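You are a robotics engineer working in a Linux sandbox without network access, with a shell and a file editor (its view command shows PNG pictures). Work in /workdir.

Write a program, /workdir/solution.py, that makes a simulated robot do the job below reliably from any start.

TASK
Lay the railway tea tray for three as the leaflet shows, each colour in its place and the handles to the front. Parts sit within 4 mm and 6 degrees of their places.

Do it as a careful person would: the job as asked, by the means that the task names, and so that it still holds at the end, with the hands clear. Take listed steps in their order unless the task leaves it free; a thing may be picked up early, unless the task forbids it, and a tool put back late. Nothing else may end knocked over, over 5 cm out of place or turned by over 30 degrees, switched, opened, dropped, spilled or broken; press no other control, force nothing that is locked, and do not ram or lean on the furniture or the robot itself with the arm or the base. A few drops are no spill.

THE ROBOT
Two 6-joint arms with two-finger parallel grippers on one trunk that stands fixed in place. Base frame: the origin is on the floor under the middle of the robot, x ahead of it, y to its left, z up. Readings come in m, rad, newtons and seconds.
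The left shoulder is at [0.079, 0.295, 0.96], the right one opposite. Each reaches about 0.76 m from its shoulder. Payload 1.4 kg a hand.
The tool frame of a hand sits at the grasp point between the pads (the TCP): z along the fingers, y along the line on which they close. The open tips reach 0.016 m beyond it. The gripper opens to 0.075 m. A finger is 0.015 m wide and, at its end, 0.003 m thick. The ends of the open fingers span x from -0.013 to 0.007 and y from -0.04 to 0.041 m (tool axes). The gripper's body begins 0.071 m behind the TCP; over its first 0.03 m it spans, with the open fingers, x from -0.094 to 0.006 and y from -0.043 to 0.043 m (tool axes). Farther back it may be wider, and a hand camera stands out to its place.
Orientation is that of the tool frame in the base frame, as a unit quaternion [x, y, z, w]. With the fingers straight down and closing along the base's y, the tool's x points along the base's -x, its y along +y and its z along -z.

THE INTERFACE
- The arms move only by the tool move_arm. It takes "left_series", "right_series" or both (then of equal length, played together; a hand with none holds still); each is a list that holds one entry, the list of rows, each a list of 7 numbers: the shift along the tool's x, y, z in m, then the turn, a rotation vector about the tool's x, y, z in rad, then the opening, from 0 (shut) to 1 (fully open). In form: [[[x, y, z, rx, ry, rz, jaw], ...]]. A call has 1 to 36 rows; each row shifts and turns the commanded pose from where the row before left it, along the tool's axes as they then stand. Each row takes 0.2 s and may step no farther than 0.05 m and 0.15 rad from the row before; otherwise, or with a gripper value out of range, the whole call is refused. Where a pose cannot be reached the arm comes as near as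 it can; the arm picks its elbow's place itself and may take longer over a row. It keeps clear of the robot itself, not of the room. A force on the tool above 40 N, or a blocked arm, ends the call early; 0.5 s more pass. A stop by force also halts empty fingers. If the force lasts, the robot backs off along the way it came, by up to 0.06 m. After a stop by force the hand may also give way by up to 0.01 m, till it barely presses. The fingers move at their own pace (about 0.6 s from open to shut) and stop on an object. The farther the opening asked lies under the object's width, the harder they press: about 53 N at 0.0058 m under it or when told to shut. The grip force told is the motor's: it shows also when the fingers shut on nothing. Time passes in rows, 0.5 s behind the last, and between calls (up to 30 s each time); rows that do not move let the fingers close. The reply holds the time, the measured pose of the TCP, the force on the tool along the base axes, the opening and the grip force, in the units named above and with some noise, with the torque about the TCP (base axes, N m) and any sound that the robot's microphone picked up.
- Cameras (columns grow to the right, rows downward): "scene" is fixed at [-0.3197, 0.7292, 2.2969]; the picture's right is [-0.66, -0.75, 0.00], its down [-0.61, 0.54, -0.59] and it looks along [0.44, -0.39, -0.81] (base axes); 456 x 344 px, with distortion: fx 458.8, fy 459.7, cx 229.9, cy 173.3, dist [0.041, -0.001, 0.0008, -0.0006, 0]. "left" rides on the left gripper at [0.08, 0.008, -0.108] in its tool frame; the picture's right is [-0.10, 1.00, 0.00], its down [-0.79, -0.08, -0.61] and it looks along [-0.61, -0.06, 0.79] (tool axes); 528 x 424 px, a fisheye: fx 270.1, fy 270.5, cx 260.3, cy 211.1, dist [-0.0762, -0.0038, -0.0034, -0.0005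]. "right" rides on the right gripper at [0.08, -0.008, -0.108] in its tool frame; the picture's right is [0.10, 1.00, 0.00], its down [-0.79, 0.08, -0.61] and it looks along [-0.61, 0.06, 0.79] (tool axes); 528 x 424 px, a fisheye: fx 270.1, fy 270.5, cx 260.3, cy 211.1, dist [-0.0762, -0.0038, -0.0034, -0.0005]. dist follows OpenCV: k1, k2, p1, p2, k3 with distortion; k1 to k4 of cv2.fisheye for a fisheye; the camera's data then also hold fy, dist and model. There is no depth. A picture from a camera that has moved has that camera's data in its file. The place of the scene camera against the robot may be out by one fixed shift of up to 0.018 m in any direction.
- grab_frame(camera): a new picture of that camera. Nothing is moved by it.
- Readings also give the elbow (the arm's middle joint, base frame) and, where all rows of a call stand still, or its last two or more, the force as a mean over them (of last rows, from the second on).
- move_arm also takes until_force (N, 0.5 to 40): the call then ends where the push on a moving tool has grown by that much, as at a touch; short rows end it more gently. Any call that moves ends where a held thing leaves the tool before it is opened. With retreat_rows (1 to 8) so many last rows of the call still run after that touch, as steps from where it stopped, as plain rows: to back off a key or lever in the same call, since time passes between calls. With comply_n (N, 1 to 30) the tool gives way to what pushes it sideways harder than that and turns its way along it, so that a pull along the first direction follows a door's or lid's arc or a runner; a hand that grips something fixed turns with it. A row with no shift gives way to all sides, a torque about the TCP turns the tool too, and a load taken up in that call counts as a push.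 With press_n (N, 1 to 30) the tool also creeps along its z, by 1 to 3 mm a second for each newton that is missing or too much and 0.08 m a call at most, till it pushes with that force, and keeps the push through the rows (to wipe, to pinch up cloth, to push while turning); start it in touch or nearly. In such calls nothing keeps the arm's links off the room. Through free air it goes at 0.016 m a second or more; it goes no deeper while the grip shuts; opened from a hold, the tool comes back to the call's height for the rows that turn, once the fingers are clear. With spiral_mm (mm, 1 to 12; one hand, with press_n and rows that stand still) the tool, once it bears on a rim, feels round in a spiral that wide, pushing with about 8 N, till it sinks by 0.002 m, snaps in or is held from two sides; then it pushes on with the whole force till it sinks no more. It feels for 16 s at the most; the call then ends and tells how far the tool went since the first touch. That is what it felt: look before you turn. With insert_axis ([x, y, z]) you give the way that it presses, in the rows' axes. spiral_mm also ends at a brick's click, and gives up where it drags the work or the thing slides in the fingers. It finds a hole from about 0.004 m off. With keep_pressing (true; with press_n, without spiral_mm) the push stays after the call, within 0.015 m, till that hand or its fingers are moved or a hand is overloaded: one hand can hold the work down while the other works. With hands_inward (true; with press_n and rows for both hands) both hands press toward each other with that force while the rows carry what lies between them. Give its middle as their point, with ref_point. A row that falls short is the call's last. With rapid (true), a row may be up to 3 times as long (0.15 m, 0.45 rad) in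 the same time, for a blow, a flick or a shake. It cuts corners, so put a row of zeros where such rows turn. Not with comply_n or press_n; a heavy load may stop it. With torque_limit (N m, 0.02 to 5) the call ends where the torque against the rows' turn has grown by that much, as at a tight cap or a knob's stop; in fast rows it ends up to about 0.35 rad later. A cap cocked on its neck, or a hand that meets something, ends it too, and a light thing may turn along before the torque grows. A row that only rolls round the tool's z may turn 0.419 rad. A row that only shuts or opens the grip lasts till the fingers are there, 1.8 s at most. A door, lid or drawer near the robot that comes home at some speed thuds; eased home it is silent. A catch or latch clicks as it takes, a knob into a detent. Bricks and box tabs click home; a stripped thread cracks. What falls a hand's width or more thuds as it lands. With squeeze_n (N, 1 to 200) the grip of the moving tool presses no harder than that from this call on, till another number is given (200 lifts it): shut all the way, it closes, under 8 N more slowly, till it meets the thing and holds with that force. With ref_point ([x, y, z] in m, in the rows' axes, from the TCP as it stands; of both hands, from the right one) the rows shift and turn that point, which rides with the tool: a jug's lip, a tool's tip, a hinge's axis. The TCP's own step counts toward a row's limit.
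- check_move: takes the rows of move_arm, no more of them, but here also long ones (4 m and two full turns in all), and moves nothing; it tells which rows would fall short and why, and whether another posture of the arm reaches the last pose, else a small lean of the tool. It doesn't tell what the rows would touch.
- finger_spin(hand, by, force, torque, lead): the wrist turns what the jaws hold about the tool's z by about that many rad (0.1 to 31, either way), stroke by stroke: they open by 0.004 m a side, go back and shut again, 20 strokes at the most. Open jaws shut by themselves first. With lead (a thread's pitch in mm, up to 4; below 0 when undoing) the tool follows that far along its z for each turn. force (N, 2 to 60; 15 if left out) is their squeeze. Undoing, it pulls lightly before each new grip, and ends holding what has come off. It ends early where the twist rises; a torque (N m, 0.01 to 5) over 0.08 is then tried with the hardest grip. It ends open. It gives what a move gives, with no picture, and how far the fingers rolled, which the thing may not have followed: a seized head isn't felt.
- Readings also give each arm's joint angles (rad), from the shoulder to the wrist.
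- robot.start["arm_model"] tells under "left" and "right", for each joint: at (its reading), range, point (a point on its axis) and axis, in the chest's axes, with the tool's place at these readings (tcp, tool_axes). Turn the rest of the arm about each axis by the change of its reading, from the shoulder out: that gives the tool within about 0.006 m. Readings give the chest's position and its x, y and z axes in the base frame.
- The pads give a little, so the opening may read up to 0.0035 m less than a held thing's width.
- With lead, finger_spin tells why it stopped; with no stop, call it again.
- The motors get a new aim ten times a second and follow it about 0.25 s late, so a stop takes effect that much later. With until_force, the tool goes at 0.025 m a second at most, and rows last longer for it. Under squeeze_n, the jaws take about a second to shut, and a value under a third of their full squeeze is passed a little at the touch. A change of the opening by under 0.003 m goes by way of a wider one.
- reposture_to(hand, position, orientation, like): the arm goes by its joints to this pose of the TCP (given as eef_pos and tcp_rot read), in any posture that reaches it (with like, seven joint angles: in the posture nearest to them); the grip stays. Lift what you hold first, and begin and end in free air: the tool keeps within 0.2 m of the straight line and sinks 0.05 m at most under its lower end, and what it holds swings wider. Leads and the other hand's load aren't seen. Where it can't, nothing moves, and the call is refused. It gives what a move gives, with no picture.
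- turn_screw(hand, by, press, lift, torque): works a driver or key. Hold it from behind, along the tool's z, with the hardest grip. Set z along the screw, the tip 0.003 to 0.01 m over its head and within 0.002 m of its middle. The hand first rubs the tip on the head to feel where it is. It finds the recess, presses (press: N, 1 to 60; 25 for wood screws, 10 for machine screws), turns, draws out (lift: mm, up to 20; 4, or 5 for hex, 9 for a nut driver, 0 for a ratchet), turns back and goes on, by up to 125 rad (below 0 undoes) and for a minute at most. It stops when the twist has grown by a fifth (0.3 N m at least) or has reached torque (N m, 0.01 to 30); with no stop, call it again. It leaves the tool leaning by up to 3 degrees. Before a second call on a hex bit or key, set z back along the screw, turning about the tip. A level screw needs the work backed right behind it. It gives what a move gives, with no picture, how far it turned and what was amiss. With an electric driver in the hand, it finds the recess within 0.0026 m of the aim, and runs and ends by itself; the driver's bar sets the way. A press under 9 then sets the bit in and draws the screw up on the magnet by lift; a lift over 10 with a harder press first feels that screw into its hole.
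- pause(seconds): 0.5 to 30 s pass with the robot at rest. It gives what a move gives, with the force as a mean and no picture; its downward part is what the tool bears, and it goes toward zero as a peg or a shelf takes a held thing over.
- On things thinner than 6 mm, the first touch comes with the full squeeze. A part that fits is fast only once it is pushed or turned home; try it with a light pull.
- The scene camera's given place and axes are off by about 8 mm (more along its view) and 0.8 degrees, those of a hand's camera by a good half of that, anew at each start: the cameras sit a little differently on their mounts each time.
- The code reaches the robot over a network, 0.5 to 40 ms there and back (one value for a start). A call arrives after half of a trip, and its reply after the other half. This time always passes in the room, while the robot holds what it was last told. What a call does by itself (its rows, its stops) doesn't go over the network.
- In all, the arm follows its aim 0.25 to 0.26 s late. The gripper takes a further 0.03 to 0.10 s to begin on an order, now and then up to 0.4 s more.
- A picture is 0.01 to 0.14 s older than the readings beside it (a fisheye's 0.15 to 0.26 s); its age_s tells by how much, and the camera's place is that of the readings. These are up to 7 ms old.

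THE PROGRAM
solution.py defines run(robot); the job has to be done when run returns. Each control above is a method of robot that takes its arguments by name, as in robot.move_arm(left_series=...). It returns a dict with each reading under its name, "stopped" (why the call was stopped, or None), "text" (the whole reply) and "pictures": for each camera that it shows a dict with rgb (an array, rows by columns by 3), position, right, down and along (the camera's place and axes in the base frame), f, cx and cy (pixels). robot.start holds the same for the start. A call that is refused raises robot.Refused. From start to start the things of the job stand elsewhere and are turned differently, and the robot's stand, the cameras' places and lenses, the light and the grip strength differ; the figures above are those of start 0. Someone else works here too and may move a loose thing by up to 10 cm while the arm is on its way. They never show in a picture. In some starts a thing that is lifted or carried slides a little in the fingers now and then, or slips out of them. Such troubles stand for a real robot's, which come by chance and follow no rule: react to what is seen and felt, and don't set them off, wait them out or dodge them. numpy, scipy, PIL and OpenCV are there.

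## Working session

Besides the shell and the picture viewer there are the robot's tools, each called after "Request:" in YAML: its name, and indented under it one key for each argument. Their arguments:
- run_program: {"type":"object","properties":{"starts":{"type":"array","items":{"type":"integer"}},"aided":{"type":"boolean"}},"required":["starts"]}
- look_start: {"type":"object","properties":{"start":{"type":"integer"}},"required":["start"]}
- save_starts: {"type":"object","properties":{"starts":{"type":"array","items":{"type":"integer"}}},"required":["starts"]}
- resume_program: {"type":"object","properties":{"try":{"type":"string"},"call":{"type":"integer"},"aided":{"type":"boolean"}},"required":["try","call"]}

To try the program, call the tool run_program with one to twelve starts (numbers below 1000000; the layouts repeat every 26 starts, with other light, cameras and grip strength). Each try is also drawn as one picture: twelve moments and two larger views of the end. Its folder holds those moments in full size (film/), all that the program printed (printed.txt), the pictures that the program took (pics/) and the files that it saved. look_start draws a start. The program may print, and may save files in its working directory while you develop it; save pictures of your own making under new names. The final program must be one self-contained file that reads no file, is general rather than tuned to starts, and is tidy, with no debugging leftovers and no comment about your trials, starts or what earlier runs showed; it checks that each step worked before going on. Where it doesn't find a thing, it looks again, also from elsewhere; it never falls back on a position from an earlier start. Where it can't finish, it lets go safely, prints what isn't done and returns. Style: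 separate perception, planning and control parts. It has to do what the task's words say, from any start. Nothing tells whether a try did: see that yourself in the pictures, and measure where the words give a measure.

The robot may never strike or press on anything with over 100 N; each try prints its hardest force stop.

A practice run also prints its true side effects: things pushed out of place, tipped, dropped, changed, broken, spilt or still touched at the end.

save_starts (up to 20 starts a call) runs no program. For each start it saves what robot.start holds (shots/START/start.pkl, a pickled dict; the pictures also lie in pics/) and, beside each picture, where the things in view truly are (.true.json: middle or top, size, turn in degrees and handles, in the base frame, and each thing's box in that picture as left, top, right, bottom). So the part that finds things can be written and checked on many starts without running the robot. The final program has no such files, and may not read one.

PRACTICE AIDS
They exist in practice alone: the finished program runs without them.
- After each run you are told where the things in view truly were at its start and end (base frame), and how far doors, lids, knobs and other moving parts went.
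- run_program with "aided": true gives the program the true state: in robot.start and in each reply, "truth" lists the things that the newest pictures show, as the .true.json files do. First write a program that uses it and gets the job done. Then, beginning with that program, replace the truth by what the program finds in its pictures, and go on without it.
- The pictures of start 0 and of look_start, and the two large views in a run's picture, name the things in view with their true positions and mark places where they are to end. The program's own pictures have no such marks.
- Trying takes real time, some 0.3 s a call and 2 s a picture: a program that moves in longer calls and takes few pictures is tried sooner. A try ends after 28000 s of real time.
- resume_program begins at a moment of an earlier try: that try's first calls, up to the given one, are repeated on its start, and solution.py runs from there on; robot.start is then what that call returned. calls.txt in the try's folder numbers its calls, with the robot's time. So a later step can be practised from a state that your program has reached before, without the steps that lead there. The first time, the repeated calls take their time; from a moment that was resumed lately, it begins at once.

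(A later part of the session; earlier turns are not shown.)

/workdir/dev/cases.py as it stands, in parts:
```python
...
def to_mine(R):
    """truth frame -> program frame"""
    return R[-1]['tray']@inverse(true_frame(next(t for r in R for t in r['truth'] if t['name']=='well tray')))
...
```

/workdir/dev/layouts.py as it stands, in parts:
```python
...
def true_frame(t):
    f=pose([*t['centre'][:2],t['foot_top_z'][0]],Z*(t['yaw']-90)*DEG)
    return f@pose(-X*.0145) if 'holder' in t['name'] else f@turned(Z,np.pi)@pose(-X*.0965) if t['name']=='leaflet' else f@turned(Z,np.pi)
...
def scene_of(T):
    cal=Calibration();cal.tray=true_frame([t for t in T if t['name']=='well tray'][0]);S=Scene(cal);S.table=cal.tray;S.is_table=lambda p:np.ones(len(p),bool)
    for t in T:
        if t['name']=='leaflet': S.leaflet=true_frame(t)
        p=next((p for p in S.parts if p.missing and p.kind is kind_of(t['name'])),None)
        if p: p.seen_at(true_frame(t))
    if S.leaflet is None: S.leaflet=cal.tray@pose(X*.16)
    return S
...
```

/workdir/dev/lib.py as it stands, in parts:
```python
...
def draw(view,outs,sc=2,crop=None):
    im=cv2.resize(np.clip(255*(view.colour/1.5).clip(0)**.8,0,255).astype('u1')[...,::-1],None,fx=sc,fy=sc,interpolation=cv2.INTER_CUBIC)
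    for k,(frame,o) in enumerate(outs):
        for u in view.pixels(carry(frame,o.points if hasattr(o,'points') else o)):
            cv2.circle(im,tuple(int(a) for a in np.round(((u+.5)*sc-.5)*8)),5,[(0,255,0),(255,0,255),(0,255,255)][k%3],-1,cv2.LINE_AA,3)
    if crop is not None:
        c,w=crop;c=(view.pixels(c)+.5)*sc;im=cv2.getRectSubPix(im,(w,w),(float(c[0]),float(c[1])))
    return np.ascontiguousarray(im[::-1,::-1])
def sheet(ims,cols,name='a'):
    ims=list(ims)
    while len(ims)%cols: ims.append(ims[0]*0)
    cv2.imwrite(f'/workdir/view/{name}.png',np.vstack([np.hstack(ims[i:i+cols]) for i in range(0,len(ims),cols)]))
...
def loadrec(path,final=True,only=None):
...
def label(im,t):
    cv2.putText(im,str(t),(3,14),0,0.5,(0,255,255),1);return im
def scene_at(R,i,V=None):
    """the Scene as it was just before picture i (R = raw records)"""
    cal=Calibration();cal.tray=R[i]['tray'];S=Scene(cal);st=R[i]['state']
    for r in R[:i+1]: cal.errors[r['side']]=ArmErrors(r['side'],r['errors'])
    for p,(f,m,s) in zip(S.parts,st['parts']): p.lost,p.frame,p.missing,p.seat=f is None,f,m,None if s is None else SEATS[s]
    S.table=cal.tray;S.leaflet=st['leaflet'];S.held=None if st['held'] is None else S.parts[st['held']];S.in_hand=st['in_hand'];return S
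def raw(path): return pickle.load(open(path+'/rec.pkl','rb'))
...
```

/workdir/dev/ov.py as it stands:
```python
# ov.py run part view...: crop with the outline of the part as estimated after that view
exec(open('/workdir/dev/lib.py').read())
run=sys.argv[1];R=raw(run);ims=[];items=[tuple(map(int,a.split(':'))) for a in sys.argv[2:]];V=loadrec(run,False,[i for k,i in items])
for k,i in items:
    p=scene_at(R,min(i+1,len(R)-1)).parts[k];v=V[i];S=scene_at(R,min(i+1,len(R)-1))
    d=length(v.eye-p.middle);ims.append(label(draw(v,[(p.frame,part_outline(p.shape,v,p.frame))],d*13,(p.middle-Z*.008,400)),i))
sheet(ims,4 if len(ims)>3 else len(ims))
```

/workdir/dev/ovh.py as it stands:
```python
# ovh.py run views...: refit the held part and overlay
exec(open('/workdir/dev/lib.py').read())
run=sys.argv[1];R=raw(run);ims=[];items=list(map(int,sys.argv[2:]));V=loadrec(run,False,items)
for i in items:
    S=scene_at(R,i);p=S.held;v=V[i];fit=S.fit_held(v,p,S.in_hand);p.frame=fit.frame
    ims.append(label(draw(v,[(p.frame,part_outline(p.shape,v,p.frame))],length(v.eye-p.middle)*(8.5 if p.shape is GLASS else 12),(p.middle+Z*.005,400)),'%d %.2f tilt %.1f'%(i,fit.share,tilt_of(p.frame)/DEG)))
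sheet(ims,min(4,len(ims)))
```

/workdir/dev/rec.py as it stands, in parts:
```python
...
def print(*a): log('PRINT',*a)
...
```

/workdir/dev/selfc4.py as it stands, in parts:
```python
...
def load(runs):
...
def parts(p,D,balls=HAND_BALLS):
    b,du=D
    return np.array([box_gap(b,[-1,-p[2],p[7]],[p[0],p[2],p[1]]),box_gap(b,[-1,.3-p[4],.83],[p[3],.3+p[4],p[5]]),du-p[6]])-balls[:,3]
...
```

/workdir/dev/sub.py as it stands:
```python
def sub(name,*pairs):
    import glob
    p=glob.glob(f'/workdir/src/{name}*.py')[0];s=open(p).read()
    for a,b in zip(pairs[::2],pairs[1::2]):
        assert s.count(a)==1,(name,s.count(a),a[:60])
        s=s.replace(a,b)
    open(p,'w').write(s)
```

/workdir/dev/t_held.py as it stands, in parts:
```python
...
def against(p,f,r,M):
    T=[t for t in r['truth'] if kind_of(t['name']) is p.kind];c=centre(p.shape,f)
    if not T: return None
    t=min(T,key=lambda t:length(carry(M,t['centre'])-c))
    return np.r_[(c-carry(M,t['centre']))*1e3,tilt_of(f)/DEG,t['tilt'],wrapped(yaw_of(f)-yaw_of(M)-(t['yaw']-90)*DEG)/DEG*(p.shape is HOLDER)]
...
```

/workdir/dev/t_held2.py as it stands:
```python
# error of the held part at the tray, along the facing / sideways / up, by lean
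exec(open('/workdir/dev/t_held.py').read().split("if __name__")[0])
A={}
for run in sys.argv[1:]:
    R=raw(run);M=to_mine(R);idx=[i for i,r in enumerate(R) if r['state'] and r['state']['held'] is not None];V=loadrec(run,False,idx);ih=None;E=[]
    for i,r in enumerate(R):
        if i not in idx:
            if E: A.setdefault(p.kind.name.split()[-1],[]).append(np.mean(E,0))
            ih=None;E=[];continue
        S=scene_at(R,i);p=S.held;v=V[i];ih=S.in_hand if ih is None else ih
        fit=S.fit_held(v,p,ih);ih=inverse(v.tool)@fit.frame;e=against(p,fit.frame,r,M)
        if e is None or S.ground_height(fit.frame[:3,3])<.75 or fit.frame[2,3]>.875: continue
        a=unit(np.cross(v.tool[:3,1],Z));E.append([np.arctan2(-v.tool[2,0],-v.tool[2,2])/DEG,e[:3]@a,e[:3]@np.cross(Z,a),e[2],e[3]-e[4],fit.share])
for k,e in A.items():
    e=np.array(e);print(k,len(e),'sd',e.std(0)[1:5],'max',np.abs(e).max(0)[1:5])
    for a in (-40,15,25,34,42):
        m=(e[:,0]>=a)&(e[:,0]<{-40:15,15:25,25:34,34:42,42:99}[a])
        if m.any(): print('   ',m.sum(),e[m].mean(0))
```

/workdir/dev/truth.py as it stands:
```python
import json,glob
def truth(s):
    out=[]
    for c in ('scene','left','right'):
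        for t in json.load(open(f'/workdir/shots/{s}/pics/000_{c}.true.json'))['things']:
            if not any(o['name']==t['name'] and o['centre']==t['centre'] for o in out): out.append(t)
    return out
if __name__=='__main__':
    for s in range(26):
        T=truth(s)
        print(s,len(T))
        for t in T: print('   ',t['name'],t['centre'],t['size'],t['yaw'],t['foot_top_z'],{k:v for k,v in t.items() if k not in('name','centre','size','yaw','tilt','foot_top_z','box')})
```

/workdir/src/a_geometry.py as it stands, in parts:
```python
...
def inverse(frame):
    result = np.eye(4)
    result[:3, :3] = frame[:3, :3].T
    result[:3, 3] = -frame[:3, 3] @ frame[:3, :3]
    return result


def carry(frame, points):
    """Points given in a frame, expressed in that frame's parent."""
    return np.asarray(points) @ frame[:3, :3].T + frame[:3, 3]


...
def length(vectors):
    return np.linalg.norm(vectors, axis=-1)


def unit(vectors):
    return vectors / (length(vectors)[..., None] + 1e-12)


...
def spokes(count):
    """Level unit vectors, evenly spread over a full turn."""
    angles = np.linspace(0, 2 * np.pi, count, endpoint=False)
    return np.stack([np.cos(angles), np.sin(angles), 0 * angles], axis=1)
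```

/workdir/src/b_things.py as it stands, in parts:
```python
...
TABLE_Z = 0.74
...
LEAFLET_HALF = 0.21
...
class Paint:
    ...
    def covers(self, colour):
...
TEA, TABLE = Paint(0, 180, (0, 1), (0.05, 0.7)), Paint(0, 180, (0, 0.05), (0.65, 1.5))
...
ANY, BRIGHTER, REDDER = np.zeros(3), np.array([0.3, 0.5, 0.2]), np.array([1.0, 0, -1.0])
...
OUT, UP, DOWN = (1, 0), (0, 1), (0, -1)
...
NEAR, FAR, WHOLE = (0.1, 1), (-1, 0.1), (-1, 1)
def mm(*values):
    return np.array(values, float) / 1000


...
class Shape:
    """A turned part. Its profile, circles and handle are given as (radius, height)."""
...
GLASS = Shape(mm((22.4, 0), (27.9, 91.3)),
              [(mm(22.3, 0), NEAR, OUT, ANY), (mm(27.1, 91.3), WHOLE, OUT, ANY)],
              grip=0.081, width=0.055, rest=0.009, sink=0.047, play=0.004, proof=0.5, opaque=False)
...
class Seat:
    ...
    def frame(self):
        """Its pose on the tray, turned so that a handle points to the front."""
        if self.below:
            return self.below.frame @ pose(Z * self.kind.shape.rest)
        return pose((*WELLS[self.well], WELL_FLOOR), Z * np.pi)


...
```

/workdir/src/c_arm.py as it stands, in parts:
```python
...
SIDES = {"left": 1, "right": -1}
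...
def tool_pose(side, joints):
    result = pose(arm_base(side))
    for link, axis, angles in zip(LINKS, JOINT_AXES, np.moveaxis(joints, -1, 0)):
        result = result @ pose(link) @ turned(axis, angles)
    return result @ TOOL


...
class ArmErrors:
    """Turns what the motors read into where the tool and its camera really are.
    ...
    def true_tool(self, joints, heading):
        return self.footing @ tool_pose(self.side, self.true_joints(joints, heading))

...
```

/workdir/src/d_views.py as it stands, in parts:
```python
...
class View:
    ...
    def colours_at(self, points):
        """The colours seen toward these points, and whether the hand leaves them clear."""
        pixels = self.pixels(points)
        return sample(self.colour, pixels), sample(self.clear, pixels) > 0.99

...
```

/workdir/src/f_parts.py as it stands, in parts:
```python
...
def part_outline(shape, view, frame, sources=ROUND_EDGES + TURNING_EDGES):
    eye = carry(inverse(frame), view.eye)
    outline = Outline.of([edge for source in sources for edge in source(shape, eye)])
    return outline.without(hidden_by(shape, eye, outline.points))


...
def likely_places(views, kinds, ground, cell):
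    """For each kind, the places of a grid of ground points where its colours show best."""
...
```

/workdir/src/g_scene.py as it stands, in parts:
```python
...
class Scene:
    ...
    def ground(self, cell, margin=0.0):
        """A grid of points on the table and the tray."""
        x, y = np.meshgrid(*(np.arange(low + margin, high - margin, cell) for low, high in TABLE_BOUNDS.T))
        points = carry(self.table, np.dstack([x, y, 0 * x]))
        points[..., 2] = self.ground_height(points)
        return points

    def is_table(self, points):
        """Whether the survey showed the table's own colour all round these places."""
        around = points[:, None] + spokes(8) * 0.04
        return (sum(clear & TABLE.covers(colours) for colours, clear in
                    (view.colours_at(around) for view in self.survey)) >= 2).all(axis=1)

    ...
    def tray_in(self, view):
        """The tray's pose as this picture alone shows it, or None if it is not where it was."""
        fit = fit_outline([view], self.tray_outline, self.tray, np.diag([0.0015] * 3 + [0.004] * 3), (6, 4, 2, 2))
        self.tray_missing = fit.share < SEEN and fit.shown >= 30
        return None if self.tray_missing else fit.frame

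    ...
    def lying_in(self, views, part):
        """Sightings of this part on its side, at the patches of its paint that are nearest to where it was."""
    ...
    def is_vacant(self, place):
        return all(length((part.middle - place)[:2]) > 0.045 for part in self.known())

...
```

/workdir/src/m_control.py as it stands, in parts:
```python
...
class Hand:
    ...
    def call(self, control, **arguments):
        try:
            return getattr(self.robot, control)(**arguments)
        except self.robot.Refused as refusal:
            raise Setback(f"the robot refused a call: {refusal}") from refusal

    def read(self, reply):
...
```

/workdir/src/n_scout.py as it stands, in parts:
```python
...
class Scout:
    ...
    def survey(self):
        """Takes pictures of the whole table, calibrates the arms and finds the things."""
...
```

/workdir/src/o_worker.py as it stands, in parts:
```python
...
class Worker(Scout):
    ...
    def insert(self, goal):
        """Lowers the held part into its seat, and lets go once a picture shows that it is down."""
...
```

```bash
cd /workdir && python - <<'E'
s=open('dev/t_held2.py').read()
s=s.replace("        a=unit(np.cross","        p.frame=fit.frame;T=S.tray_in(v)\n        if T is None: continue\n        e=against(p,fit.frame,r,T@inverse(S.tray)@M)\n        a=unit(np.cross")
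open('dev/t_held2.py','w').write(s)
E
python dev/t_held2.py runs/018_* runs/016_*; python dev/ovh.py runs/018_start10 27 28 30 31
```

```text
pot 10 sd [0.42 0.27 0.17 0.24] max [1.81 1.08 1.4  0.36]
    2 [17.2  -1.06 -0.4   1.19  0.35  0.79]
    3 [28.26 -0.76 -0.39  0.92 -0.01  0.8 ]
    3 [36.05 -1.35 -0.35  1.12  0.01  0.9 ]
    2 [43.56 -1.75 -0.91  1.1  -0.18  0.77]
lid 9 sd [0.62 0.24 0.34 0.29] max [1.25 0.62 1.09 0.96]
    1 [15.48 -0.8  -0.41 -0.06 -0.21  0.7 ]
    1 [27.23 -0.57 -0.37 -0.38  0.01  0.78]
    4 [35.59 -0.11 -0.2  -0.59 -0.48  0.67]
    3 [43.69  0.79 -0.4  -1.01 -0.3   0.8 ]
holder 29 sd [0.4  0.4  0.57 0.24] max [1.28 0.84 1.99 0.52]
    4 [10.75 -0.53 -0.29  0.59 -0.02  0.75]
    10 [17.88 -0.5   0.19  0.79  0.18  0.83]
    10 [28.2  -0.38 -0.08  0.63  0.18  0.81]
    3 [35.73 -1.08 -0.36  0.35  0.13  0.88]
    2 [43.7  -0.91  0.05  0.36 -0.29  0.85]
glass 28 sd [0.48 0.5  1.04 0.62] max [2.6  1.19 4.2  2.06]
    8 [18.9  -1.83 -0.03  1.05 -0.59  0.81]
    15 [29.88 -1.42 -0.2   0.26  0.24  0.84]
    5 [52.46 -1.08 -0.24 -0.16 -0.19  0.8 ]
infuser 28 sd [0.55 0.56 0.31 0.34] max [2.94 1.24 0.78 0.95]
    2 [10.43 -0.92 -1.17  0.37  0.41  0.62]
    6 [20.25 -1.05  0.06  0.02  0.13  0.83]
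    13 [30.   -1.04 -0.23 -0.06  0.21  0.8 ]
    4 [37.82 -1.06 -0.29  0.03 -0.02  0.72]
    3 [51.3  -1.78 -0.74 -0.12 -0.32  0.76]
```

View /workdir/view/a.png

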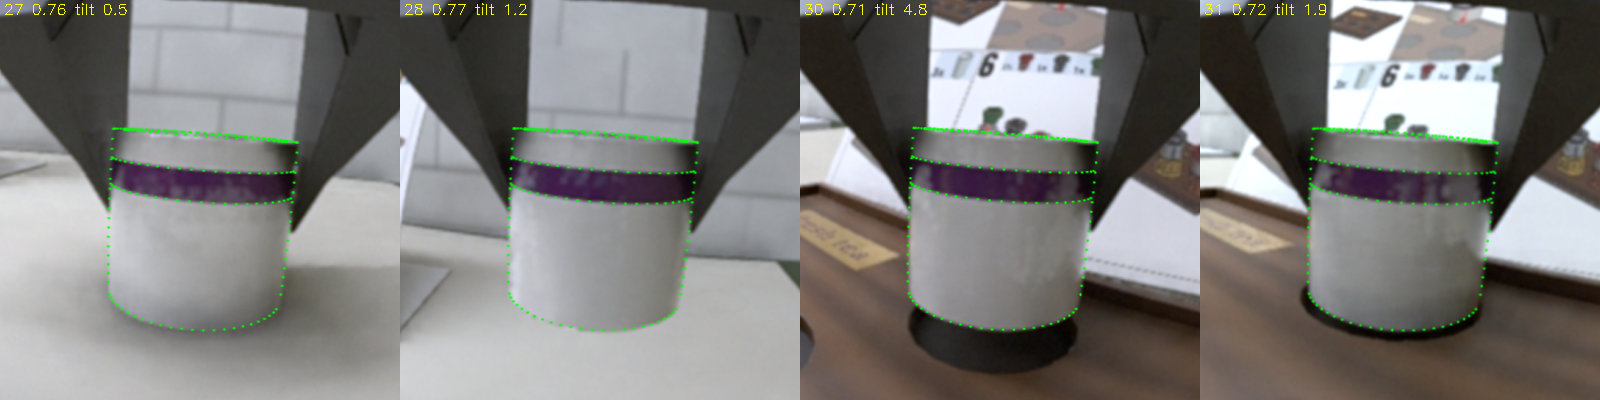

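```bash
cd /workdir && python - <<'E'
import sys;sys.path.insert(0,'/workdir/dev')
from sub import sub
sub('b_','''POT = Shape(mm((27.8, 0), (27.8, 50.3)),
            [(mm(27.6, 0), NEAR, OUT, ANY), (mm(27.7, 50.3), FAR, OUT, ANY), (mm(24.5, 50.3), WHOLE, OUT, BRIGHTER),
             (mm(27.8, 42.2), NEAR, UP, BRIGHTER), (mm(27.8, 34.5), NEAR, DOWN, BRIGHTER)],''','''POT = Shape(mm((28, 0), (28, 51)),
            [(mm(27.8, 0.4), NEAR, OUT, ANY), (mm(28, 51), FAR, OUT, ANY), (mm(24.6, 51), WHOLE, OUT, BRIGHTER),
             (mm(28, 43), NEAR, UP, BRIGHTER), (mm(28, 35.3), NEAR, DOWN, BRIGHTER)],''',
'''GLASS = Shape(mm((22.4, 0), (27.9, 91.3)),
              [(mm(22.3, 0), NEAR, OUT, ANY), (mm(27.1, 91.3), WHOLE, OUT, ANY)],''','''GLASS = Shape(mm((22.6, 0), (28.1, 91.7)),
              [(mm(22.5, 0), NEAR, OUT, ANY), (mm(27.6, 91.7), WHOLE, OUT, ANY)],''',
'''INFUSER = Shape(mm((17.4, 0), (20.7, 40.3), (23.5, 55.1), (28.7, 55.1), (28.7, 66.4)),
                [(mm(17.5, 0), NEAR, OUT, ANY), (mm(28.7, 55.1), NEAR, OUT, ANY), (mm(28.7, 66.4), FAR, OUT, ANY),
                 (mm(21.8, 66.4), WHOLE, OUT, BRIGHTER), (mm(20.7, 40.3), NEAR, DOWN, BRIGHTER)],''','''INFUSER = Shape(mm((17.7, 0), (20.9, 40.2), (23.9, 55.1), (28.9, 55.1), (28.9, 66.3)),
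                [(mm(17.7, 0), NEAR, OUT, ANY), (mm(28.9, 55.1), NEAR, OUT, ANY), (mm(28.9, 66.3), FAR, OUT, ANY),
                 (mm(21.9, 66.3), WHOLE, OUT, BRIGHTER), (mm(20.9, 40.2), NEAR, DOWN, BRIGHTER)],''')
E
python dev/t_held2.py runs/018_* runs/016_* | awk '/^[a-z]/{print;next}{printf "%s |",$0} END{print ""}' | tr -s ' '; python dev/ov.py runs/018_start4 7:112 7:113 7:114 7:115; grep "found glass" runs/018_start4/log.txt
```

```text
pot 10 sd [0.36 0.26 0.24 0.27] max [0.93 1.02 0.47 0.52]
 2 [17.2 -0.34 -0.3 -0.16 0.35 0.78] | 3 [28.26 -0.04 -0.38 -0.12 -0.07 0.8 ] | 3 [36.05 -0.52 -0.31 0.19 -0.01 0.88] | 2 [43.56 -0.91 -0.85 0.29 -0.27 0.77] |lid 9 sd [0.62 0.24 0.34 0.29] max [1.25 0.62 1.09 0.96]
 1 [15.48 -0.8 -0.41 -0.07 -0.21 0.7 ] | 1 [27.23 -0.56 -0.38 -0.38 0.01 0.78] | 4 [35.59 -0.11 -0.2 -0.59 -0.48 0.67] | 3 [43.69 0.8 -0.4 -1.01 -0.3 0.8 ] |holder 29 sd [0.4 0.4 0.57 0.24] max [1.28 0.84 1.99 0.52]
 4 [10.75 -0.53 -0.29 0.59 -0.02 0.75] | 10 [17.88 -0.5 0.19 0.79 0.18 0.83] | 10 [28.2 -0.38 -0.08 0.63 0.18 0.81] | 3 [35.73 -1.08 -0.36 0.35 0.13 0.88] | 2 [43.7 -0.91 0.05 0.36 -0.29 0.85] |glass 28 sd [0.43 0.45 0.91 0.69] max [1.68 1.15 4.7 2.07]
 8 [18.9 -0.67 0.06 -0.1 -0.1 0.82] | 15 [29.88 -0.56 -0.21 -0.49 0.43 0.85] | 5 [52.46 -0.26 -0.15 -0.53 -0.35 0.8 ] |infuser 28 sd [0.54 0.53 0.28 0.3 ] max [2.47 1.25 0.76 0.69]
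 2 [10.43 -0.06 -1.16 -0.25 0.18 0.61] | 6 [20.25 -0.65 0.03 -0.18 0.17 0.83] | 13 [30. -0.64 -0.23 -0.17 0.22 0.8 ] | 4 [37.82 -0.71 -0.34 0.02 0.04 0.73] | 3 [51.3 -1.49 -0.67 -0.06 -0.33 0.76] |
[  79 #52 v23] found glass [508.2 155.4 785.7] tilt 0 share 0.91
[  79 #52 v23] found glass [ 424.3 -263.8  786. ] tilt 0 share 0.82
[  79 #52 v23] found glass [693.  188.6 784.9] tilt 0 share 0.85
[ 529 #350 v115] found glass [747.8 621.6 765.6] tilt 87 share 0.54
[ 569 #360 v120] found glass [695.8 190.2 785.8] tilt 0 share 0.79
```

View /workdir/view/a.png

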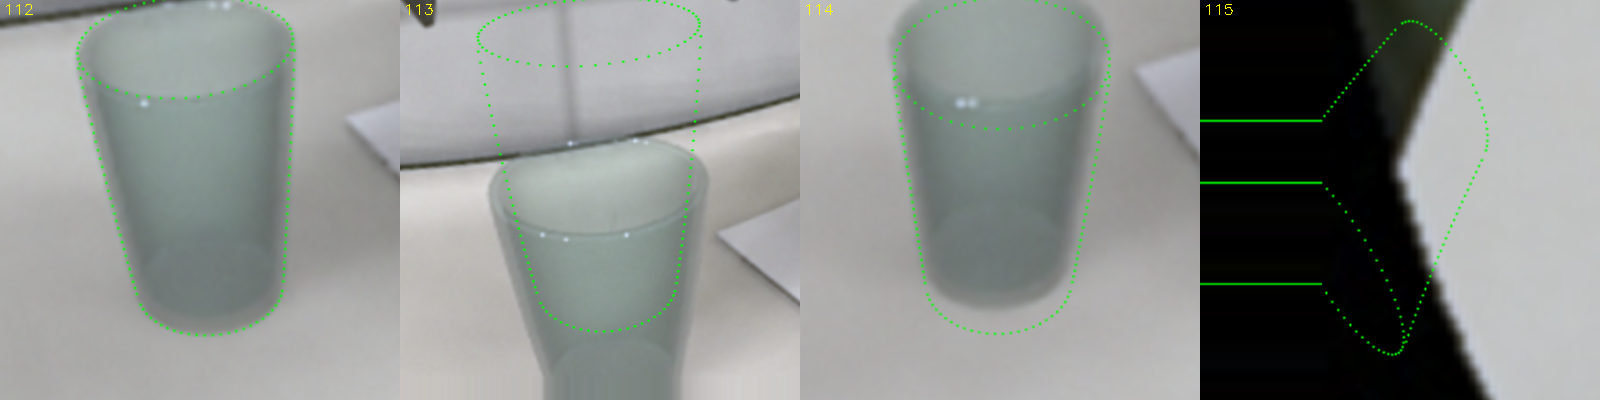

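```bash
cd /workdir && cat > /tmp/a.py <<'E'
exec(open('/workdir/dev/t_held.py').read().split("if __name")[0])
run='runs/018_start4';R=raw(run);M=to_mine(R);MV=pickle.load(open(run+'/mov.pkl','rb'))
np.set_printoptions(precision=3)
for i in range(112,117): print(i,R[i]['call'],R[i]['t'],R[i]['joints'],tool_pose('left',R[i]['joints'])[:3,3],[t['centre'] for t in R[i]['truth'] if t['name']=='tea glass' and t['centre'][0]>.5])
for m in MV:
    if 342<=m['n']<=349: print(m['n'],len(m['cs']),m['cs'][-1:],m['q1'],m['opt'])
V=loadrec(run,False,[113,114]);sheet([draw(V[i],[(scene_at(R,113).parts[7].frame,part_outline(GLASS,V[i],scene_at(R,113).parts[7].frame))],1) for i in (113,114)],2)
E
python /tmp/a.py; sed -n '343,350p' runs/018_start4/calls.txt | cut -c1-200; ls runs/018_start4/pics | sed -n '230,238p'
```

```text
112 343 521.3 [-0.177  0.815 -0.506  0.676 -0.024  0.007] [0.611 0.198 0.899] [[0.681, 0.188, 0.786]]
113 346 524.4 [-0.164  1.263 -1.077  0.736 -0.038  0.02 ] [0.684 0.191 0.836] [[0.681, 0.188, 0.786]]
114 348 526.8 [-0.12   0.924 -0.978  1.204 -0.026  0.002] [0.586 0.232 0.955] [[0.681, 0.188, 0.786]]
115 350 528.6 [-0.237  0.697 -0.406  0.857 -0.028  0.013] [0.545 0.179 0.912] [[0.681, 0.188, 0.786]]
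116 352 560.6 [ 0.457  0.903 -0.578  0.486  0.009 -0.012] [0.609 0.571 0.898] [[0.681, 0.188, 0.786]]
342 15 [[-0.176  0.813 -0.491  0.656 -0.015  0.001]] [-0.177  0.814 -0.505  0.675 -0.024  0.007] {'rest': 2}
344 3 [[-0.162  1.044 -0.854  0.7   -0.037  0.024]] [-0.162  1.055 -0.899  0.728 -0.036  0.019] {'rest': 2}
345 3 [[-0.167  1.22  -1.003  0.67  -0.035  0.022]] [-0.165  1.266 -1.084  0.741 -0.036  0.02 ] {'rest': 2}
347 6 [[-0.116  0.883 -0.949  1.193 -0.016  0.   ]] [-0.12   0.922 -0.973  1.2   -0.026  0.002] {'rest': 2}
349 4 [[-0.245  0.693 -0.423  0.866 -0.026  0.013]] [-0.238  0.696 -0.404  0.856 -0.028  0.013] {'rest': 2}
343 521.3 s grab_frame
344 522.9 s move_arm
345 524.4 s move_arm
346 524.5 s grab_frame
347 526.8 s move_arm
348 526.8 s grab_frame
349 528.6 s move_arm
350 528.6 s grab_frame
381_left.png
384_left.json
384_left.png
388_left.json
388_left.png
390_left.json
390_left.png
392_left.json
392_left.png
```

View /workdir/view/a.png

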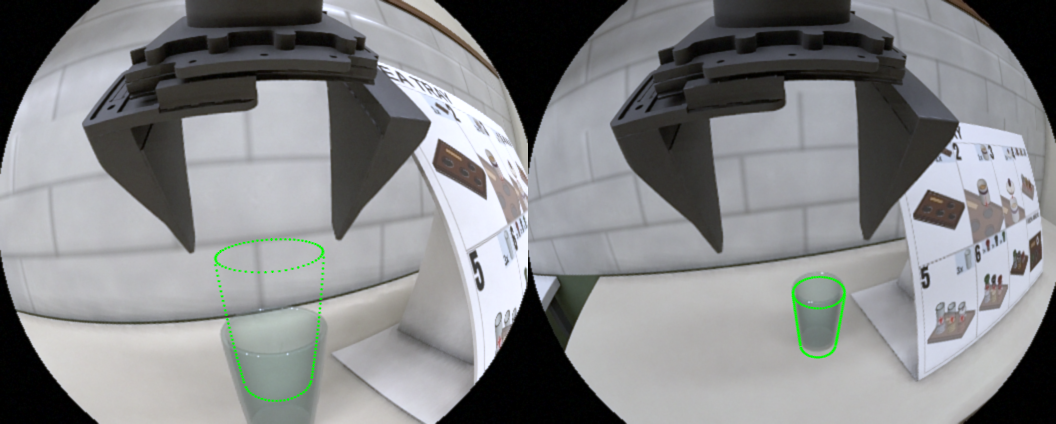

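```bash
cd /workdir && cat > dev/still.py <<'E'
exec(open('/workdir/dev/lib.py').read())
for run in sys.argv[1:]:
    R=raw(run);MV=pickle.load(open(run+'/mov.pkl','rb'));D={s:[] for s in SIDES}
    for i,r in enumerate(R):
        j=json.load(open('%s/pics/%03d_%s.json'%(run,r['call'],r['side'])));T=tool_pose(r['side'],r['joints'])
        D[r['side']].append((i,*carry(inverse(T),j['position'])*1e3))
    for s,d in D.items():
        d=np.array(d);e=length(d[:,1:]-np.median(d[:,1:],0));print(run[5:],s,'median %.2f'%np.median(e),[(int(i),round(float(x),1)) for i,x in zip(d[:,0],e) if x>.7],end='  ')
    out=[]
    for m in MV:
        c=m['cs'][-1] if len(m['cs']) else m['c0'];e=(tool_pose(m['side'],m['q1'])-tool_pose(m['side'],c))[:3,3]*1e3
        if length(e)>17: out.append((m['n'],int(e[2])))
    print('far',out)
print(j)
E
python dev/still.py runs/018_* runs/016_* | cut -c1-420
```

```text
Traceback (most recent call last):
  File "/workdir/dev/still.py", line 5, in <module>
    j=json.load(open('%s/pics/%03d_%s.json'%(run,r['call'],r['side'])));T=tool_pose(r['side'],r['joints'])
                ~~~~^^^^^^^^^^^^^^^^^^^^^^^^^^^^^^^^^^^^^^^^^^^^^^^^^^
FileNotFoundError: [Errno 2] No such file or directory: 'runs/018_start1/pics/005_left.json'
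```

```bash
cd /workdir; ls runs/018_start1/pics/*.json | wc -l; python - <<'E'
s=open('dev/still.py').read()
s=s.replace("D={s:[] for s in SIDES}","D={s:[] for s in SIDES};F=[f for f in sorted(glob.glob(run+'/pics/*.json')) if '/000_' not in f];assert len(F)==len(R),(len(F),len(R))")
s=s.replace("open('%s/pics/%03d_%s.json'%(run,r['call'],r['side']))","open(F[i])")
open('dev/still.py','w').write(s)
E
python dev/still.py runs/018_* runs/016_* | cut -c1-420
```

```text
160
018_start1 left median 0.44 [(7, 1.1), (16, 0.7), (18, 0.7), (19, 1.0), (24, 0.8), (26, 0.8), (28, 0.8), (62, 1.3), (63, 1.5), (64, 1.3), (65, 1.3), (67, 0.7), (77, 0.9), (78, 0.9), (79, 1.0), (80, 0.8), (81, 1.1), (82, 0.9), (114, 0.8)]  018_start1 right median 0.33 [(53, 1.1), (54, 0.8), (55, 1.0), (56, 0.9)]  far [(66, -17), (74, -16), (75, -16), (125, -18), (152, -17), (153, -16), (156, -16), (157, -17), (387, -1
018_start10 left median 0.35 [(54, 0.7), (62, 0.8), (63, 0.7), (65, 1.0), (66, 1.0), (67, 0.9), (68, 0.9), (144, 0.8)]  018_start10 right median 0.32 [(23, 0.7), (83, 0.7), (85, 0.9), (122, 0.7)]  far [(65, -19), (71, -22), (73, -31), (74, -31), (75, -16), (80, -22), (82, -19), (83, -23), (85, -20), (86, -18), (88, -16), (89, -17), (116, -16), (202, -19), (203, -17), (211, -14), (212, -18), (216, -14), (219, -15), (3
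018_start2 left median 0.42 [(37, 0.7), (52, 0.8), (53, 0.9), (54, 1.0), (56, 0.8), (60, 0.8), (61, 0.8), (65, 0.8), (69, 1.2), (70, 1.2), (71, 1.2), (72, 1.2), (96, 0.7)]  018_start2 right median 0.33 [(79, 0.8), (80, 0.8)]  far [(63, -16), (68, -22), (70, -17), (78, 18), (79, 21), (80, 24), (81, 27), (82, 30), (83, 33), (84, 21), (85, 20), (91, -14), (92, -22), (93, -18), (94, -16), (95, -15), (168, -31), (283, -16
018_start3 left median 0.41 [(7, 0.8), (58, 0.8), (59, 0.8), (60, 0.8), (61, 1.0), (108, 0.7), (109, 0.8)]  018_start3 right median 0.37 [(23, 0.7), (68, 1.0), (70, 0.9)]  far [(75, -15), (295, -12)]
018_start4 left median 0.66 [(3, 0.8), (6, 0.8), (7, 1.0), (16, 1.1), (19, 0.9), (50, 0.7), (51, 1.4), (52, 1.4), (54, 1.1), (55, 1.2), (56, 1.4), (57, 1.2), (58, 1.1), (59, 1.2), (61, 1.0), (62, 0.8), (63, 0.9), (66, 0.9), (67, 0.8), (68, 0.7), (69, 0.7), (70, 0.7), (71, 1.0), (72, 0.9), (73, 0.9), (74, 0.8), (75, 0.8), (77, 1.4), (78, 1.6), (79, 1.1), (80, 1.2), (110, 0.8), (112, 0.7), (113, 0.8), (116, 1.0), (117,
018_start5 left median 0.49 [(0, 0.8), (7, 0.7), (16, 1.0), (19, 0.8), (39, 0.7), (45, 0.7), (46, 0.7), (55, 0.8), (57, 0.9), (59, 0.9), (87, 1.0), (114, 0.9), (117, 0.7), (121, 0.8), (136, 0.8), (139, 1.0), (140, 0.7), (143, 0.7)]  018_start5 right median 0.43 [(106, 0.9)]  far [(74, -18), (75, -20), (116, -17), (179, -15), (256, -23), (285, -29), (337, -54), (339, -17)]
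016_start0 left median 0.44 [(54, 0.8), (55, 0.9), (56, 1.2), (57, 0.8), (67, 0.9), (108, 0.7), (111, 0.7), (112, 1.0), (113, 0.8), (114, 0.8), (115, 0.8), (122, 0.9)]  016_start0 right median 0.38 [(23, 0.8), (47, 0.8), (48, 0.9), (50, 1.2), (70, 1.1), (71, 0.7), (73, 0.8), (75, 0.8), (100, 0.9), (129, 0.8), (139, 0.7)]  far [(105, -17), (277, -15), (327, -28), (329, -22), (385, -22)]
016_start10 left median 0.35 [(56, 0.9), (61, 1.3), (62, 1.1), (63, 1.1), (64, 0.8)]  016_start10 right median 0.38 [(77, 0.8), (78, 0.8), (79, 0.8)]  far [(65, -19), (71, -24), (73, -16), (78, -25), (80, -22), (81, -20), (83, -17), (113, -17), (128, -19), (354, -18), (359, -17)]
016_start20 left median 0.43 [(7, 1.0), (19, 1.0), (61, 0.7), (66, 1.0), (70, 1.1), (72, 1.1), (73, 1.1), (105, 0.7), (106, 0.8), (117, 0.7)]  016_start20 right median 0.38 [(54, 0.8), (55, 0.8)]  far [(65, -18), (71, -17), (73, -20), (74, -24), (77, -18), (78, -16), (80, -15), (293, -18), (297, -26), (318, -17), (326, -34), (380, -18)]
016_start4 left median 0.60 [(6, 0.9), (7, 1.1), (16, 1.0), (19, 0.8), (39, 1.3), (40, 1.5), (42, 1.4), (43, 1.4), (44, 1.3), (45, 1.1), (46, 1.0), (47, 1.4), (50, 0.9), (55, 1.0), (56, 1.0), (57, 1.1), (58, 0.8), (64, 1.2), (65, 1.0), (66, 1.0), (67, 1.1), (68, 0.7), (71, 1.4), (72, 1.3), (73, 1.4), (74, 1.5), (151, 0.8), (172, 0.7), (174, 1.1), (175, 1.1), (176, 1.0), (177, 1.1)]  016_start4 right median 0.34 [(20,
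{'position': [0.2964, -0.1554, 1.0215], 'right': [-0.573, 0.819, -0.0287], 'down': [0.5142, 0.3865, 0.7657], 'along': [0.6382, 0.4239, -0.6426], 'f': 270.1, 'cx': 260.3, 'cy': 211.1, 'fy': 270.5, 'dist': [-0.0762, -0.0038, -0.0034, -0.0005], 'model': 'fisheye', 'age_s': 0.17}
```

```bash
cd /workdir && cat > solution.py <<'E'
import numpy as np
def run(robot):
    r=robot.start
    print(r['time_s'],r['left_eef_pos'],r['left_joint angles'],r['left_wrist_force'])
    for k in range(6):
        if k in (0,1,5): print('  pic',robot.grab_frame(camera='left')['pictures']['left']['position'])
        r=robot.pause(seconds=0.5);print(r['time_s'],r['left_eef_pos'],r['left_joint angles'],r['left_wrist_force'])
E
```

```text
(no output)
```

Request:
resume_program:
  try: "runs/018_start4"
  call: 345
  aided: true

```text
start 4: the program ran to its end; ended at 531 s after 9 calls; force stops 0; side effects: none; picture: runs/019_start4/film.png
truly, at the start (base frame, m): silver glass holder middle [0.216, -0.188, 0.768], turned 7.0 degrees; tea glass middle [0.498, 0.154, 0.786], turned 78.0 degrees; green tea infuser middle [0.288, 0.392, 0.773], turned 135.0 degrees; brass glass holder middle [0.553, 0.345, 0.768], turned 116.0 degrees; tea glass middle [0.681, 0.188, 0.786], turned 92.0 degrees; black tea infuser middle [0.242, -0.317, 0.773], turned 76.0 degrees; copper glass holder middle [0.239, -0.424, 0.768], turned -9.0 degrees; tea glass middle [0.414, -0.264, 0.786], turned 105.0 degrees; red tea infuser middle [0.472, 0.246, 0.773], turned -167.0 degrees; sugar pot middle [0.281, -0.529, 0.766], turned -99.0 degrees; sugar pot lid middle [0.266, 0.172, 0.756], turned -139.0 degrees; well tray middle [0.37, -0.05, 0.753], turned -90.0 degrees;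 leaflet middle [0.679, -0.102, 0.873], turned -85.0 degrees
truly, at the end (base frame, m): silver glass holder middle [0.33, 0.043, 0.778], turned -90.0 degrees; tea glass middle [0.344, -0.049, 0.805], turned 48.0 degrees; green tea infuser middle [0.288, 0.392, 0.773], turned 135.0 degrees; brass glass holder middle [0.33, -0.05, 0.778], turned -89.0 degrees; tea glass middle [0.681, 0.188, 0.786], turned 92.0 degrees; black tea infuser middle [0.242, -0.317, 0.773], turned 76.0 degrees; copper glass holder middle [0.331, -0.142, 0.778], turned -90.0 degrees; tea glass middle [0.344, 0.044, 0.805], turned 148.0 degrees; red tea infuser middle [0.472, 0.246, 0.773], turned -167.0 degrees; sugar pot middle [0.423, -0.096, 0.776], turned -48.0 degrees; sugar pot lid middle [0.424, -0.095, 0.81], turned 147.0 degrees; leaflet middle [0.679, -0.102, 0.873], turned -85.0 degrees; well tray middle [0.37, -0.05, 0.753], turned -90.0 degrees
524.4 [0.6841, 0.191, 0.8355] [0.164, 1.262, 0.0, 0.494, 0.737, 1.534, -0.021] [5.2, -0.3, 1.6]
  pic [0.5588 0.2256 0.8732]
525.5 [0.6888, 0.1902, 0.8398] [0.164, 1.262, 0.0, 0.489, 0.721, 1.534, -0.021] [6.9, -1.1, 0.3]
  pic [0.5627 0.2247 0.8746]
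526.5 [0.6869, 0.1904, 0.8368] [0.164, 1.262, 0.0, 0.497, 0.719, 1.534, -0.021] [6.6, -0.1, 0.3]
527.5 [0.6869, 0.1904, 0.8368] [0.164, 1.262, 0.0, 0.497, 0.719, 1.534, -0.021] [6.5, -0.8, 0.8]
528.5 [0.6869, 0.1904, 0.8368] [0.164, 1.262, 0.0, 0.497, 0.719, 1.534, -0.021] [5.0, -1.1, -0.9]
529.5 [0.6868, 0.1904, 0.8368] [0.164, 1.262, 0.0, 0.497, 0.719, 1.534, -0.021] [6.1, -0.6, 1.2]
  pic [0.5612 0.2252 0.8727]
530.5 [0.6868, 0.1904, 0.8367] [0.164, 1.262, 0.0, 0.499, 0.719, 1.534, -0.021] [5.5, -0.7, 0.0]
```

```bash
cd /workdir && ls runs/019_start4/pics/; python - <<'E'
import cv2,glob,numpy as np
F=sorted(glob.glob('/workdir/runs/019_start4/pics/*left.png'))[-3:]
G=sorted(glob.glob('/workdir/runs/019_start4/film/*'));print(G[-3:])
ims=[cv2.imread(f)[::-1,::-1] for f in (F[0],F[2])]
g=cv2.imread('/workdir/runs/019_start4/film.png')[600:1000,56:584];ims.append(cv2.resize(g,(528,424)))
cv2.imwrite('/workdir/view/a.png',np.hstack(ims))
E
cat > /tmp/a.py <<'E'
exec(open('/workdir/dev/t_held.py').read().split("if __name")[0])
run='runs/018_start4';R=raw(run);M=to_mine(R);MV=pickle.load(open(run+'/mov.pkl','rb'))
np.set_printoptions(precision=3)
E=ArmErrors('left',R[113]['errors']);print(R[113]['errors']*1e3)
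for m in MV:
    if 342<=m['n']<=349 or 361<=m['n']<=367: print(m['n'],tool_pose('left',m['cs'][-1])[:3,3],tool_pose('left',m['q1'])[:3,3],E.true_tool(m['q1'],np.zeros(6))[:3,3],m['cs'][-1]-m['q1'],m['force'])
E
python /tmp/a.py
```

```text
389_left.json
389_left.png
391_left.json
391_left.png
396_left.json
396_left.png
['/workdir/runs/019_start4/film/09_360s.png', '/workdir/runs/019_start4/film/10_446s.png', '/workdir/runs/019_start4/film/11_531s.png']
[  -4.598   -0.472    1.192    0.457    0.602    7.441   -1.01    14.746   -2.724 -111.94    21.217  -18.429  -18.476    1.127    0.399    4.432  -13.57     2.627]
342 [0.612 0.199 0.897] [0.611 0.198 0.899] [0.617 0.197 0.912] [ 0.001 -0.001  0.013 -0.019  0.009 -0.005] [-3.54  0.5  -0.12]
344 [0.668 0.196 0.891] [0.67  0.195 0.897] [0.675 0.195 0.912] [ 0.    -0.012  0.045 -0.028 -0.001  0.006] [ 0.96 -0.55  0.53]
345 [0.688 0.189 0.843] [0.684 0.191 0.836] [0.689 0.191 0.849] [-0.002 -0.047  0.081 -0.071  0.001  0.003] [-5.04  0.78 -0.71]
347 [0.584 0.236 0.968] [0.586 0.233 0.955] [0.594 0.233 0.963] [ 0.004 -0.038  0.023 -0.007  0.01  -0.001] [-0.65  0.04 -1.26]
349 [0.546 0.175 0.919] [0.545 0.179 0.912] [0.553 0.176 0.92 ] [-0.008 -0.003 -0.019  0.01   0.002  0.   ] [ 1.04  0.03 -0.28]
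361 [0.61  0.193 0.909] [0.611 0.192 0.903] [0.617 0.191 0.915] [-0.001 -0.028  0.032 -0.024  0.007  0.002] [ 3.95 -0.64  0.36]
363 [0.692 0.196 0.888] [0.69  0.195 0.891] [0.693 0.195 0.908] [ 0.003  0.003  0.01  -0.021 -0.005  0.009] [-4.85  0.35 -0.12]
364 [0.687 0.186 0.838] [0.691 0.189 0.849] [0.694 0.19  0.867] [-0.004  0.008  0.025 -0.018 -0.007  0.01 ] [ 1.4  -0.09  1.25]
366 [0.684 0.185 0.829] [0.688 0.188 0.841] [0.691 0.189 0.858] [-0.005  0.013  0.013 -0.011 -0.002  0.008] [-0.7 -0.6  0.6]
367 [0.685 0.186 0.798] [0.69  0.187 0.808] [0.692 0.188 0.825] [-0.004  0.005  0.023 -0.012  0.002  0.006] [1.  0.4 0.7]
```

View /workdir/view/a.png

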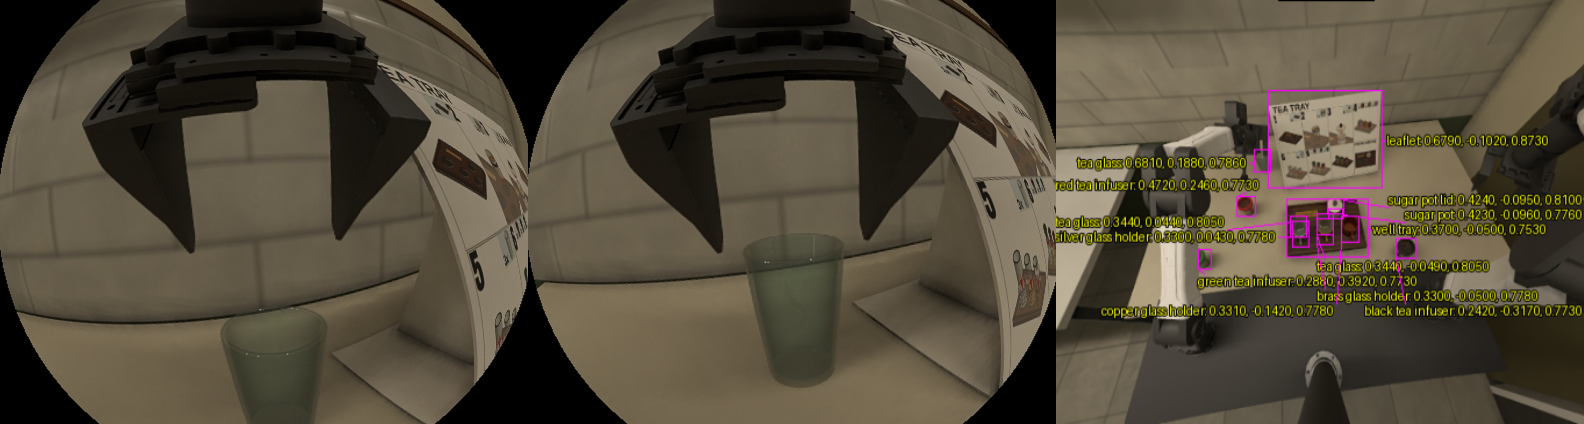

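```bash
cd /workdir && python - <<'E'
import sys;sys.path.insert(0,'/workdir/dev')
from sub import sub
sub('m_','''    def look(self):
        picture =''','''    def come_to_rest(self):
        for _ in range(4):
            before = self.position
            self.read(self.call("pause", seconds=0.5))
            if length(self.position - before) < 0.0006:
                break

    def look(self):
        """Takes a picture once the arm is at rest, since a picture is older than the readings."""
        self.come_to_rest()
        picture =''')
E
grep -n "PRINT\|missing\|found" runs/016_start4/log.txt | tail -32 | cut -c1-110 | grep -n -i glass | head -8
cat > /tmp/a.py <<'E'
exec(open('/workdir/dev/t_held.py').read().split("if __name")[0])
def test(run,items,k):
    R=raw(run);V=loadrec(run,False,items);S=scene_at(R,items[-1]);p=S.parts[k];p.missing=True
    for w,kind,fit,best in S.lying_in([V[i] for i in items],p): print(run,items,'lying',fit.frame[:3,3],fit.share,fit.matched,fit.shown,len(best))
test('runs/018_start4',[114,115],7)
R=raw('runs/016_start4');I=[i for i,r in enumerate(R) if any(t['name']=='tea glass' and t['tilt']>60 for t in r['truth'])];print(I[:12])
k=[j for j in (5,6,7) if R[I[2]]['state']['parts'][j][1]][0]
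test('runs/016_start4',I[:2],k);test('runs/016_start4',I[:1],k)
E
python /tmp/a.py
```

```text
22:144:[ 557 #346 v116] missing glass
23:159:[ 676 #414 v145] missing glass
24:173:[ 797 #486 v172] missing glass
25:187:[ 834 #512 v181] missing glass
26:209:[ 886 #548 v194] PRINT Not in place: copper holder (right well), glass (right well), red infuser (right we
runs/018_start4 [114, 115] lying [0.79 0.62 0.76] 0.5679630536288564 56.79630536288564 100 1
[116, 117, 118, 119, 120, 121, 122, 123, 124, 125, 126, 127]
runs/016_start4 [116, 117] lying [ 0.48 -0.38  0.76] 0.4961756139949333 72.9378152572552 147 1
runs/016_start4 [116] lying [ 0.7  -0.21  0.76] 0.45601791024632277 67.03463280620944 147 1
```

```bash
cd /workdir && cat > /tmp/a.py <<'E'
exec(open('/workdir/dev/t_held.py').read().split("if __name")[0])
ims=[]
def test(run,items,k):
    R=raw(run);V=loadrec(run,False,items);S=scene_at(R,items[-1]);p=S.parts[k];p.missing=True
    for w,kind,fit,best in S.lying_in([V[i] for i in items],p):
        ims.append(label(draw(best[0],[(fit.frame,part_outline(p.shape,best[0],fit.frame))],1.6,(carry(fit.frame,Z*.045),300)),'%d %.2f'%(best[0].number,fit.share)))
R=raw('runs/016_start4');print([[(t['centre'],t['yaw']) for t in R[i]['truth'] if t['name']=='tea glass' and t['tilt']>60] for i in (116,117,118,119,122,130)])
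k=[j for j in (5,6,7) if R[118]['state']['parts'][j][1]][0]
for it in ([116],[116,117],[117,118],[118,119,120]): test('runs/016_start4',it,k)
sheet(ims,len(ims))
E
python /tmp/a.py
```

```text
[[([0.442, -0.335, 0.765], 146.0)], [([0.442, -0.335, 0.765], 146.0)], [([0.442, -0.335, 0.765], 146.0)], [([0.442, -0.335, 0.765], 146.0)], [([0.442, -0.335, 0.765], 146.0)], [([0.442, -0.335, 0.765], 146.0)]]
```

View /workdir/view/a.png

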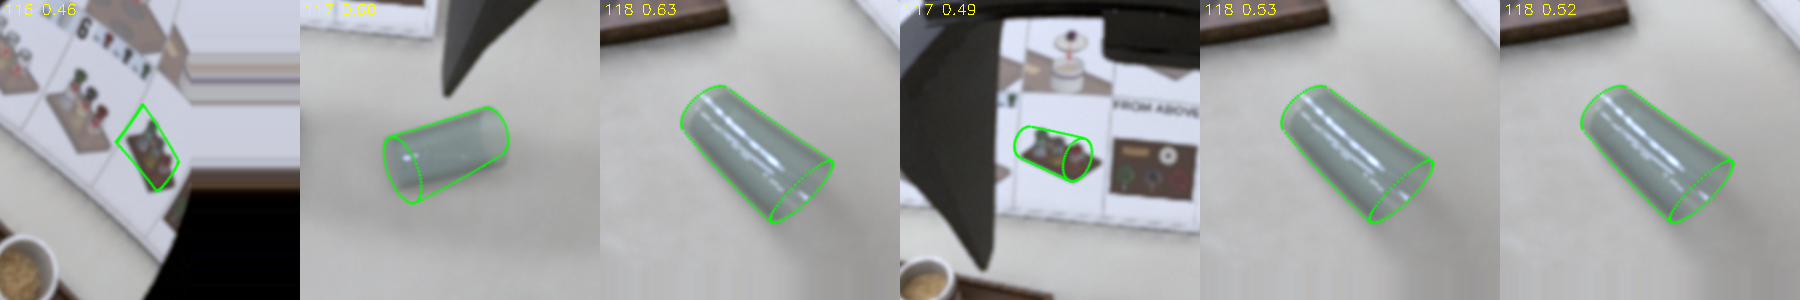

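```bash
cd /workdir && python - <<'E'
import sys;sys.path.insert(0,'/workdir/dev')
from sub import sub
sub('g_','''    def is_table(self, points):
        """Whether the survey showed the table's own colour all round these places."""
        around = points[:, None] + spokes(8) * 0.04
        return (sum(clear & TABLE.covers(colours) for colours, clear in
                    (view.colours_at(around) for view in self.survey)) >= 2).all(axis=1)
''','''    def table_share(self, points):
        """How much of a ring round each of these places had the table's own colour in the survey."""
        around = points[..., None, :] + spokes(8) * 0.04
        return (sum(clear & TABLE.covers(colours) for colours, clear in
                    (view.colours_at(around) for view in self.survey)) >= 2).mean(axis=-1)

    def is_ground(self, place):
        """Whether a part can lie at this place: on the tray, or on the table and not behind the leaflet."""
        ahead, aside, _ = carry(inverse(self.leaflet), place)
        return (ahead < 0 or abs(aside) > LEAFLET_HALF) and (place[2] > TABLE_Z or self.table_share(place) > 0.7)
''','''        places = filter(self.is_vacant, likely_places(views, [patch], self.ground(self.CELL), self.CELL)[patch])
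        for place in sorted(places, key=lambda place: length(place - part.middle))[:3]:
''','''        places = [place for place in likely_places(views, [patch], self.ground(self.CELL), self.CELL)[patch]
                  if self.is_vacant(place) and self.is_ground(place)]
        for place in sorted(places, key=lambda place: length(place - part.middle))[:3]:
''')
sub('l_','spots[self.scene.is_table(spots)]','spots[self.scene.table_share(spots) == 1]')
E
sed -i 's/S.is_table=lambda p:np.ones(len(p),bool)/S.table_share=lambda p:np.ones(len(p))/' dev/layouts.py
cat > /tmp/a.py <<'E'
exec(open('/workdir/dev/t_held.py').read().split("if __name")[0])
ims=[]
for run in ['runs/018_start4','runs/018_start10','runs/018_start3','runs/018_start5']:
    R=raw(run);M=to_mine(R);S=scene_at(R,25);S.survey=[v for v in loadrec(run,True,range(24)) if v];G=S.ground(.005);t=S.table_share(G)
    im=np.dstack([t*200]*3).astype('u1');im[(t>.7)&(t<1)]=(0,160,160)
    L=carry(inverse(S.leaflet),G);im[(L[...,0]>0)&(abs(L[...,1])<LEAFLET_HALF)]//=np.array([1,2,2],'u1')
    for p in S.parts: im[length((G-p.middle)[...,:2])<.012]=(0,0,255)
    T=[t for r in R for t in r['truth'] if t['name']=='leaflet'][0];print((inverse(M@true_frame(T))@S.leaflet)[:2,3]*1e3)
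    ims.append(cv2.resize(im[::-1,::-1],None,fx=1.5,fy=1.5))
sheet(ims,2)
E
python /tmp/a.py
```

```text
[-0.65  2.48]
[-1.74  4.  ]
[-0.52 -0.31]
[-0.55  0.39]
```

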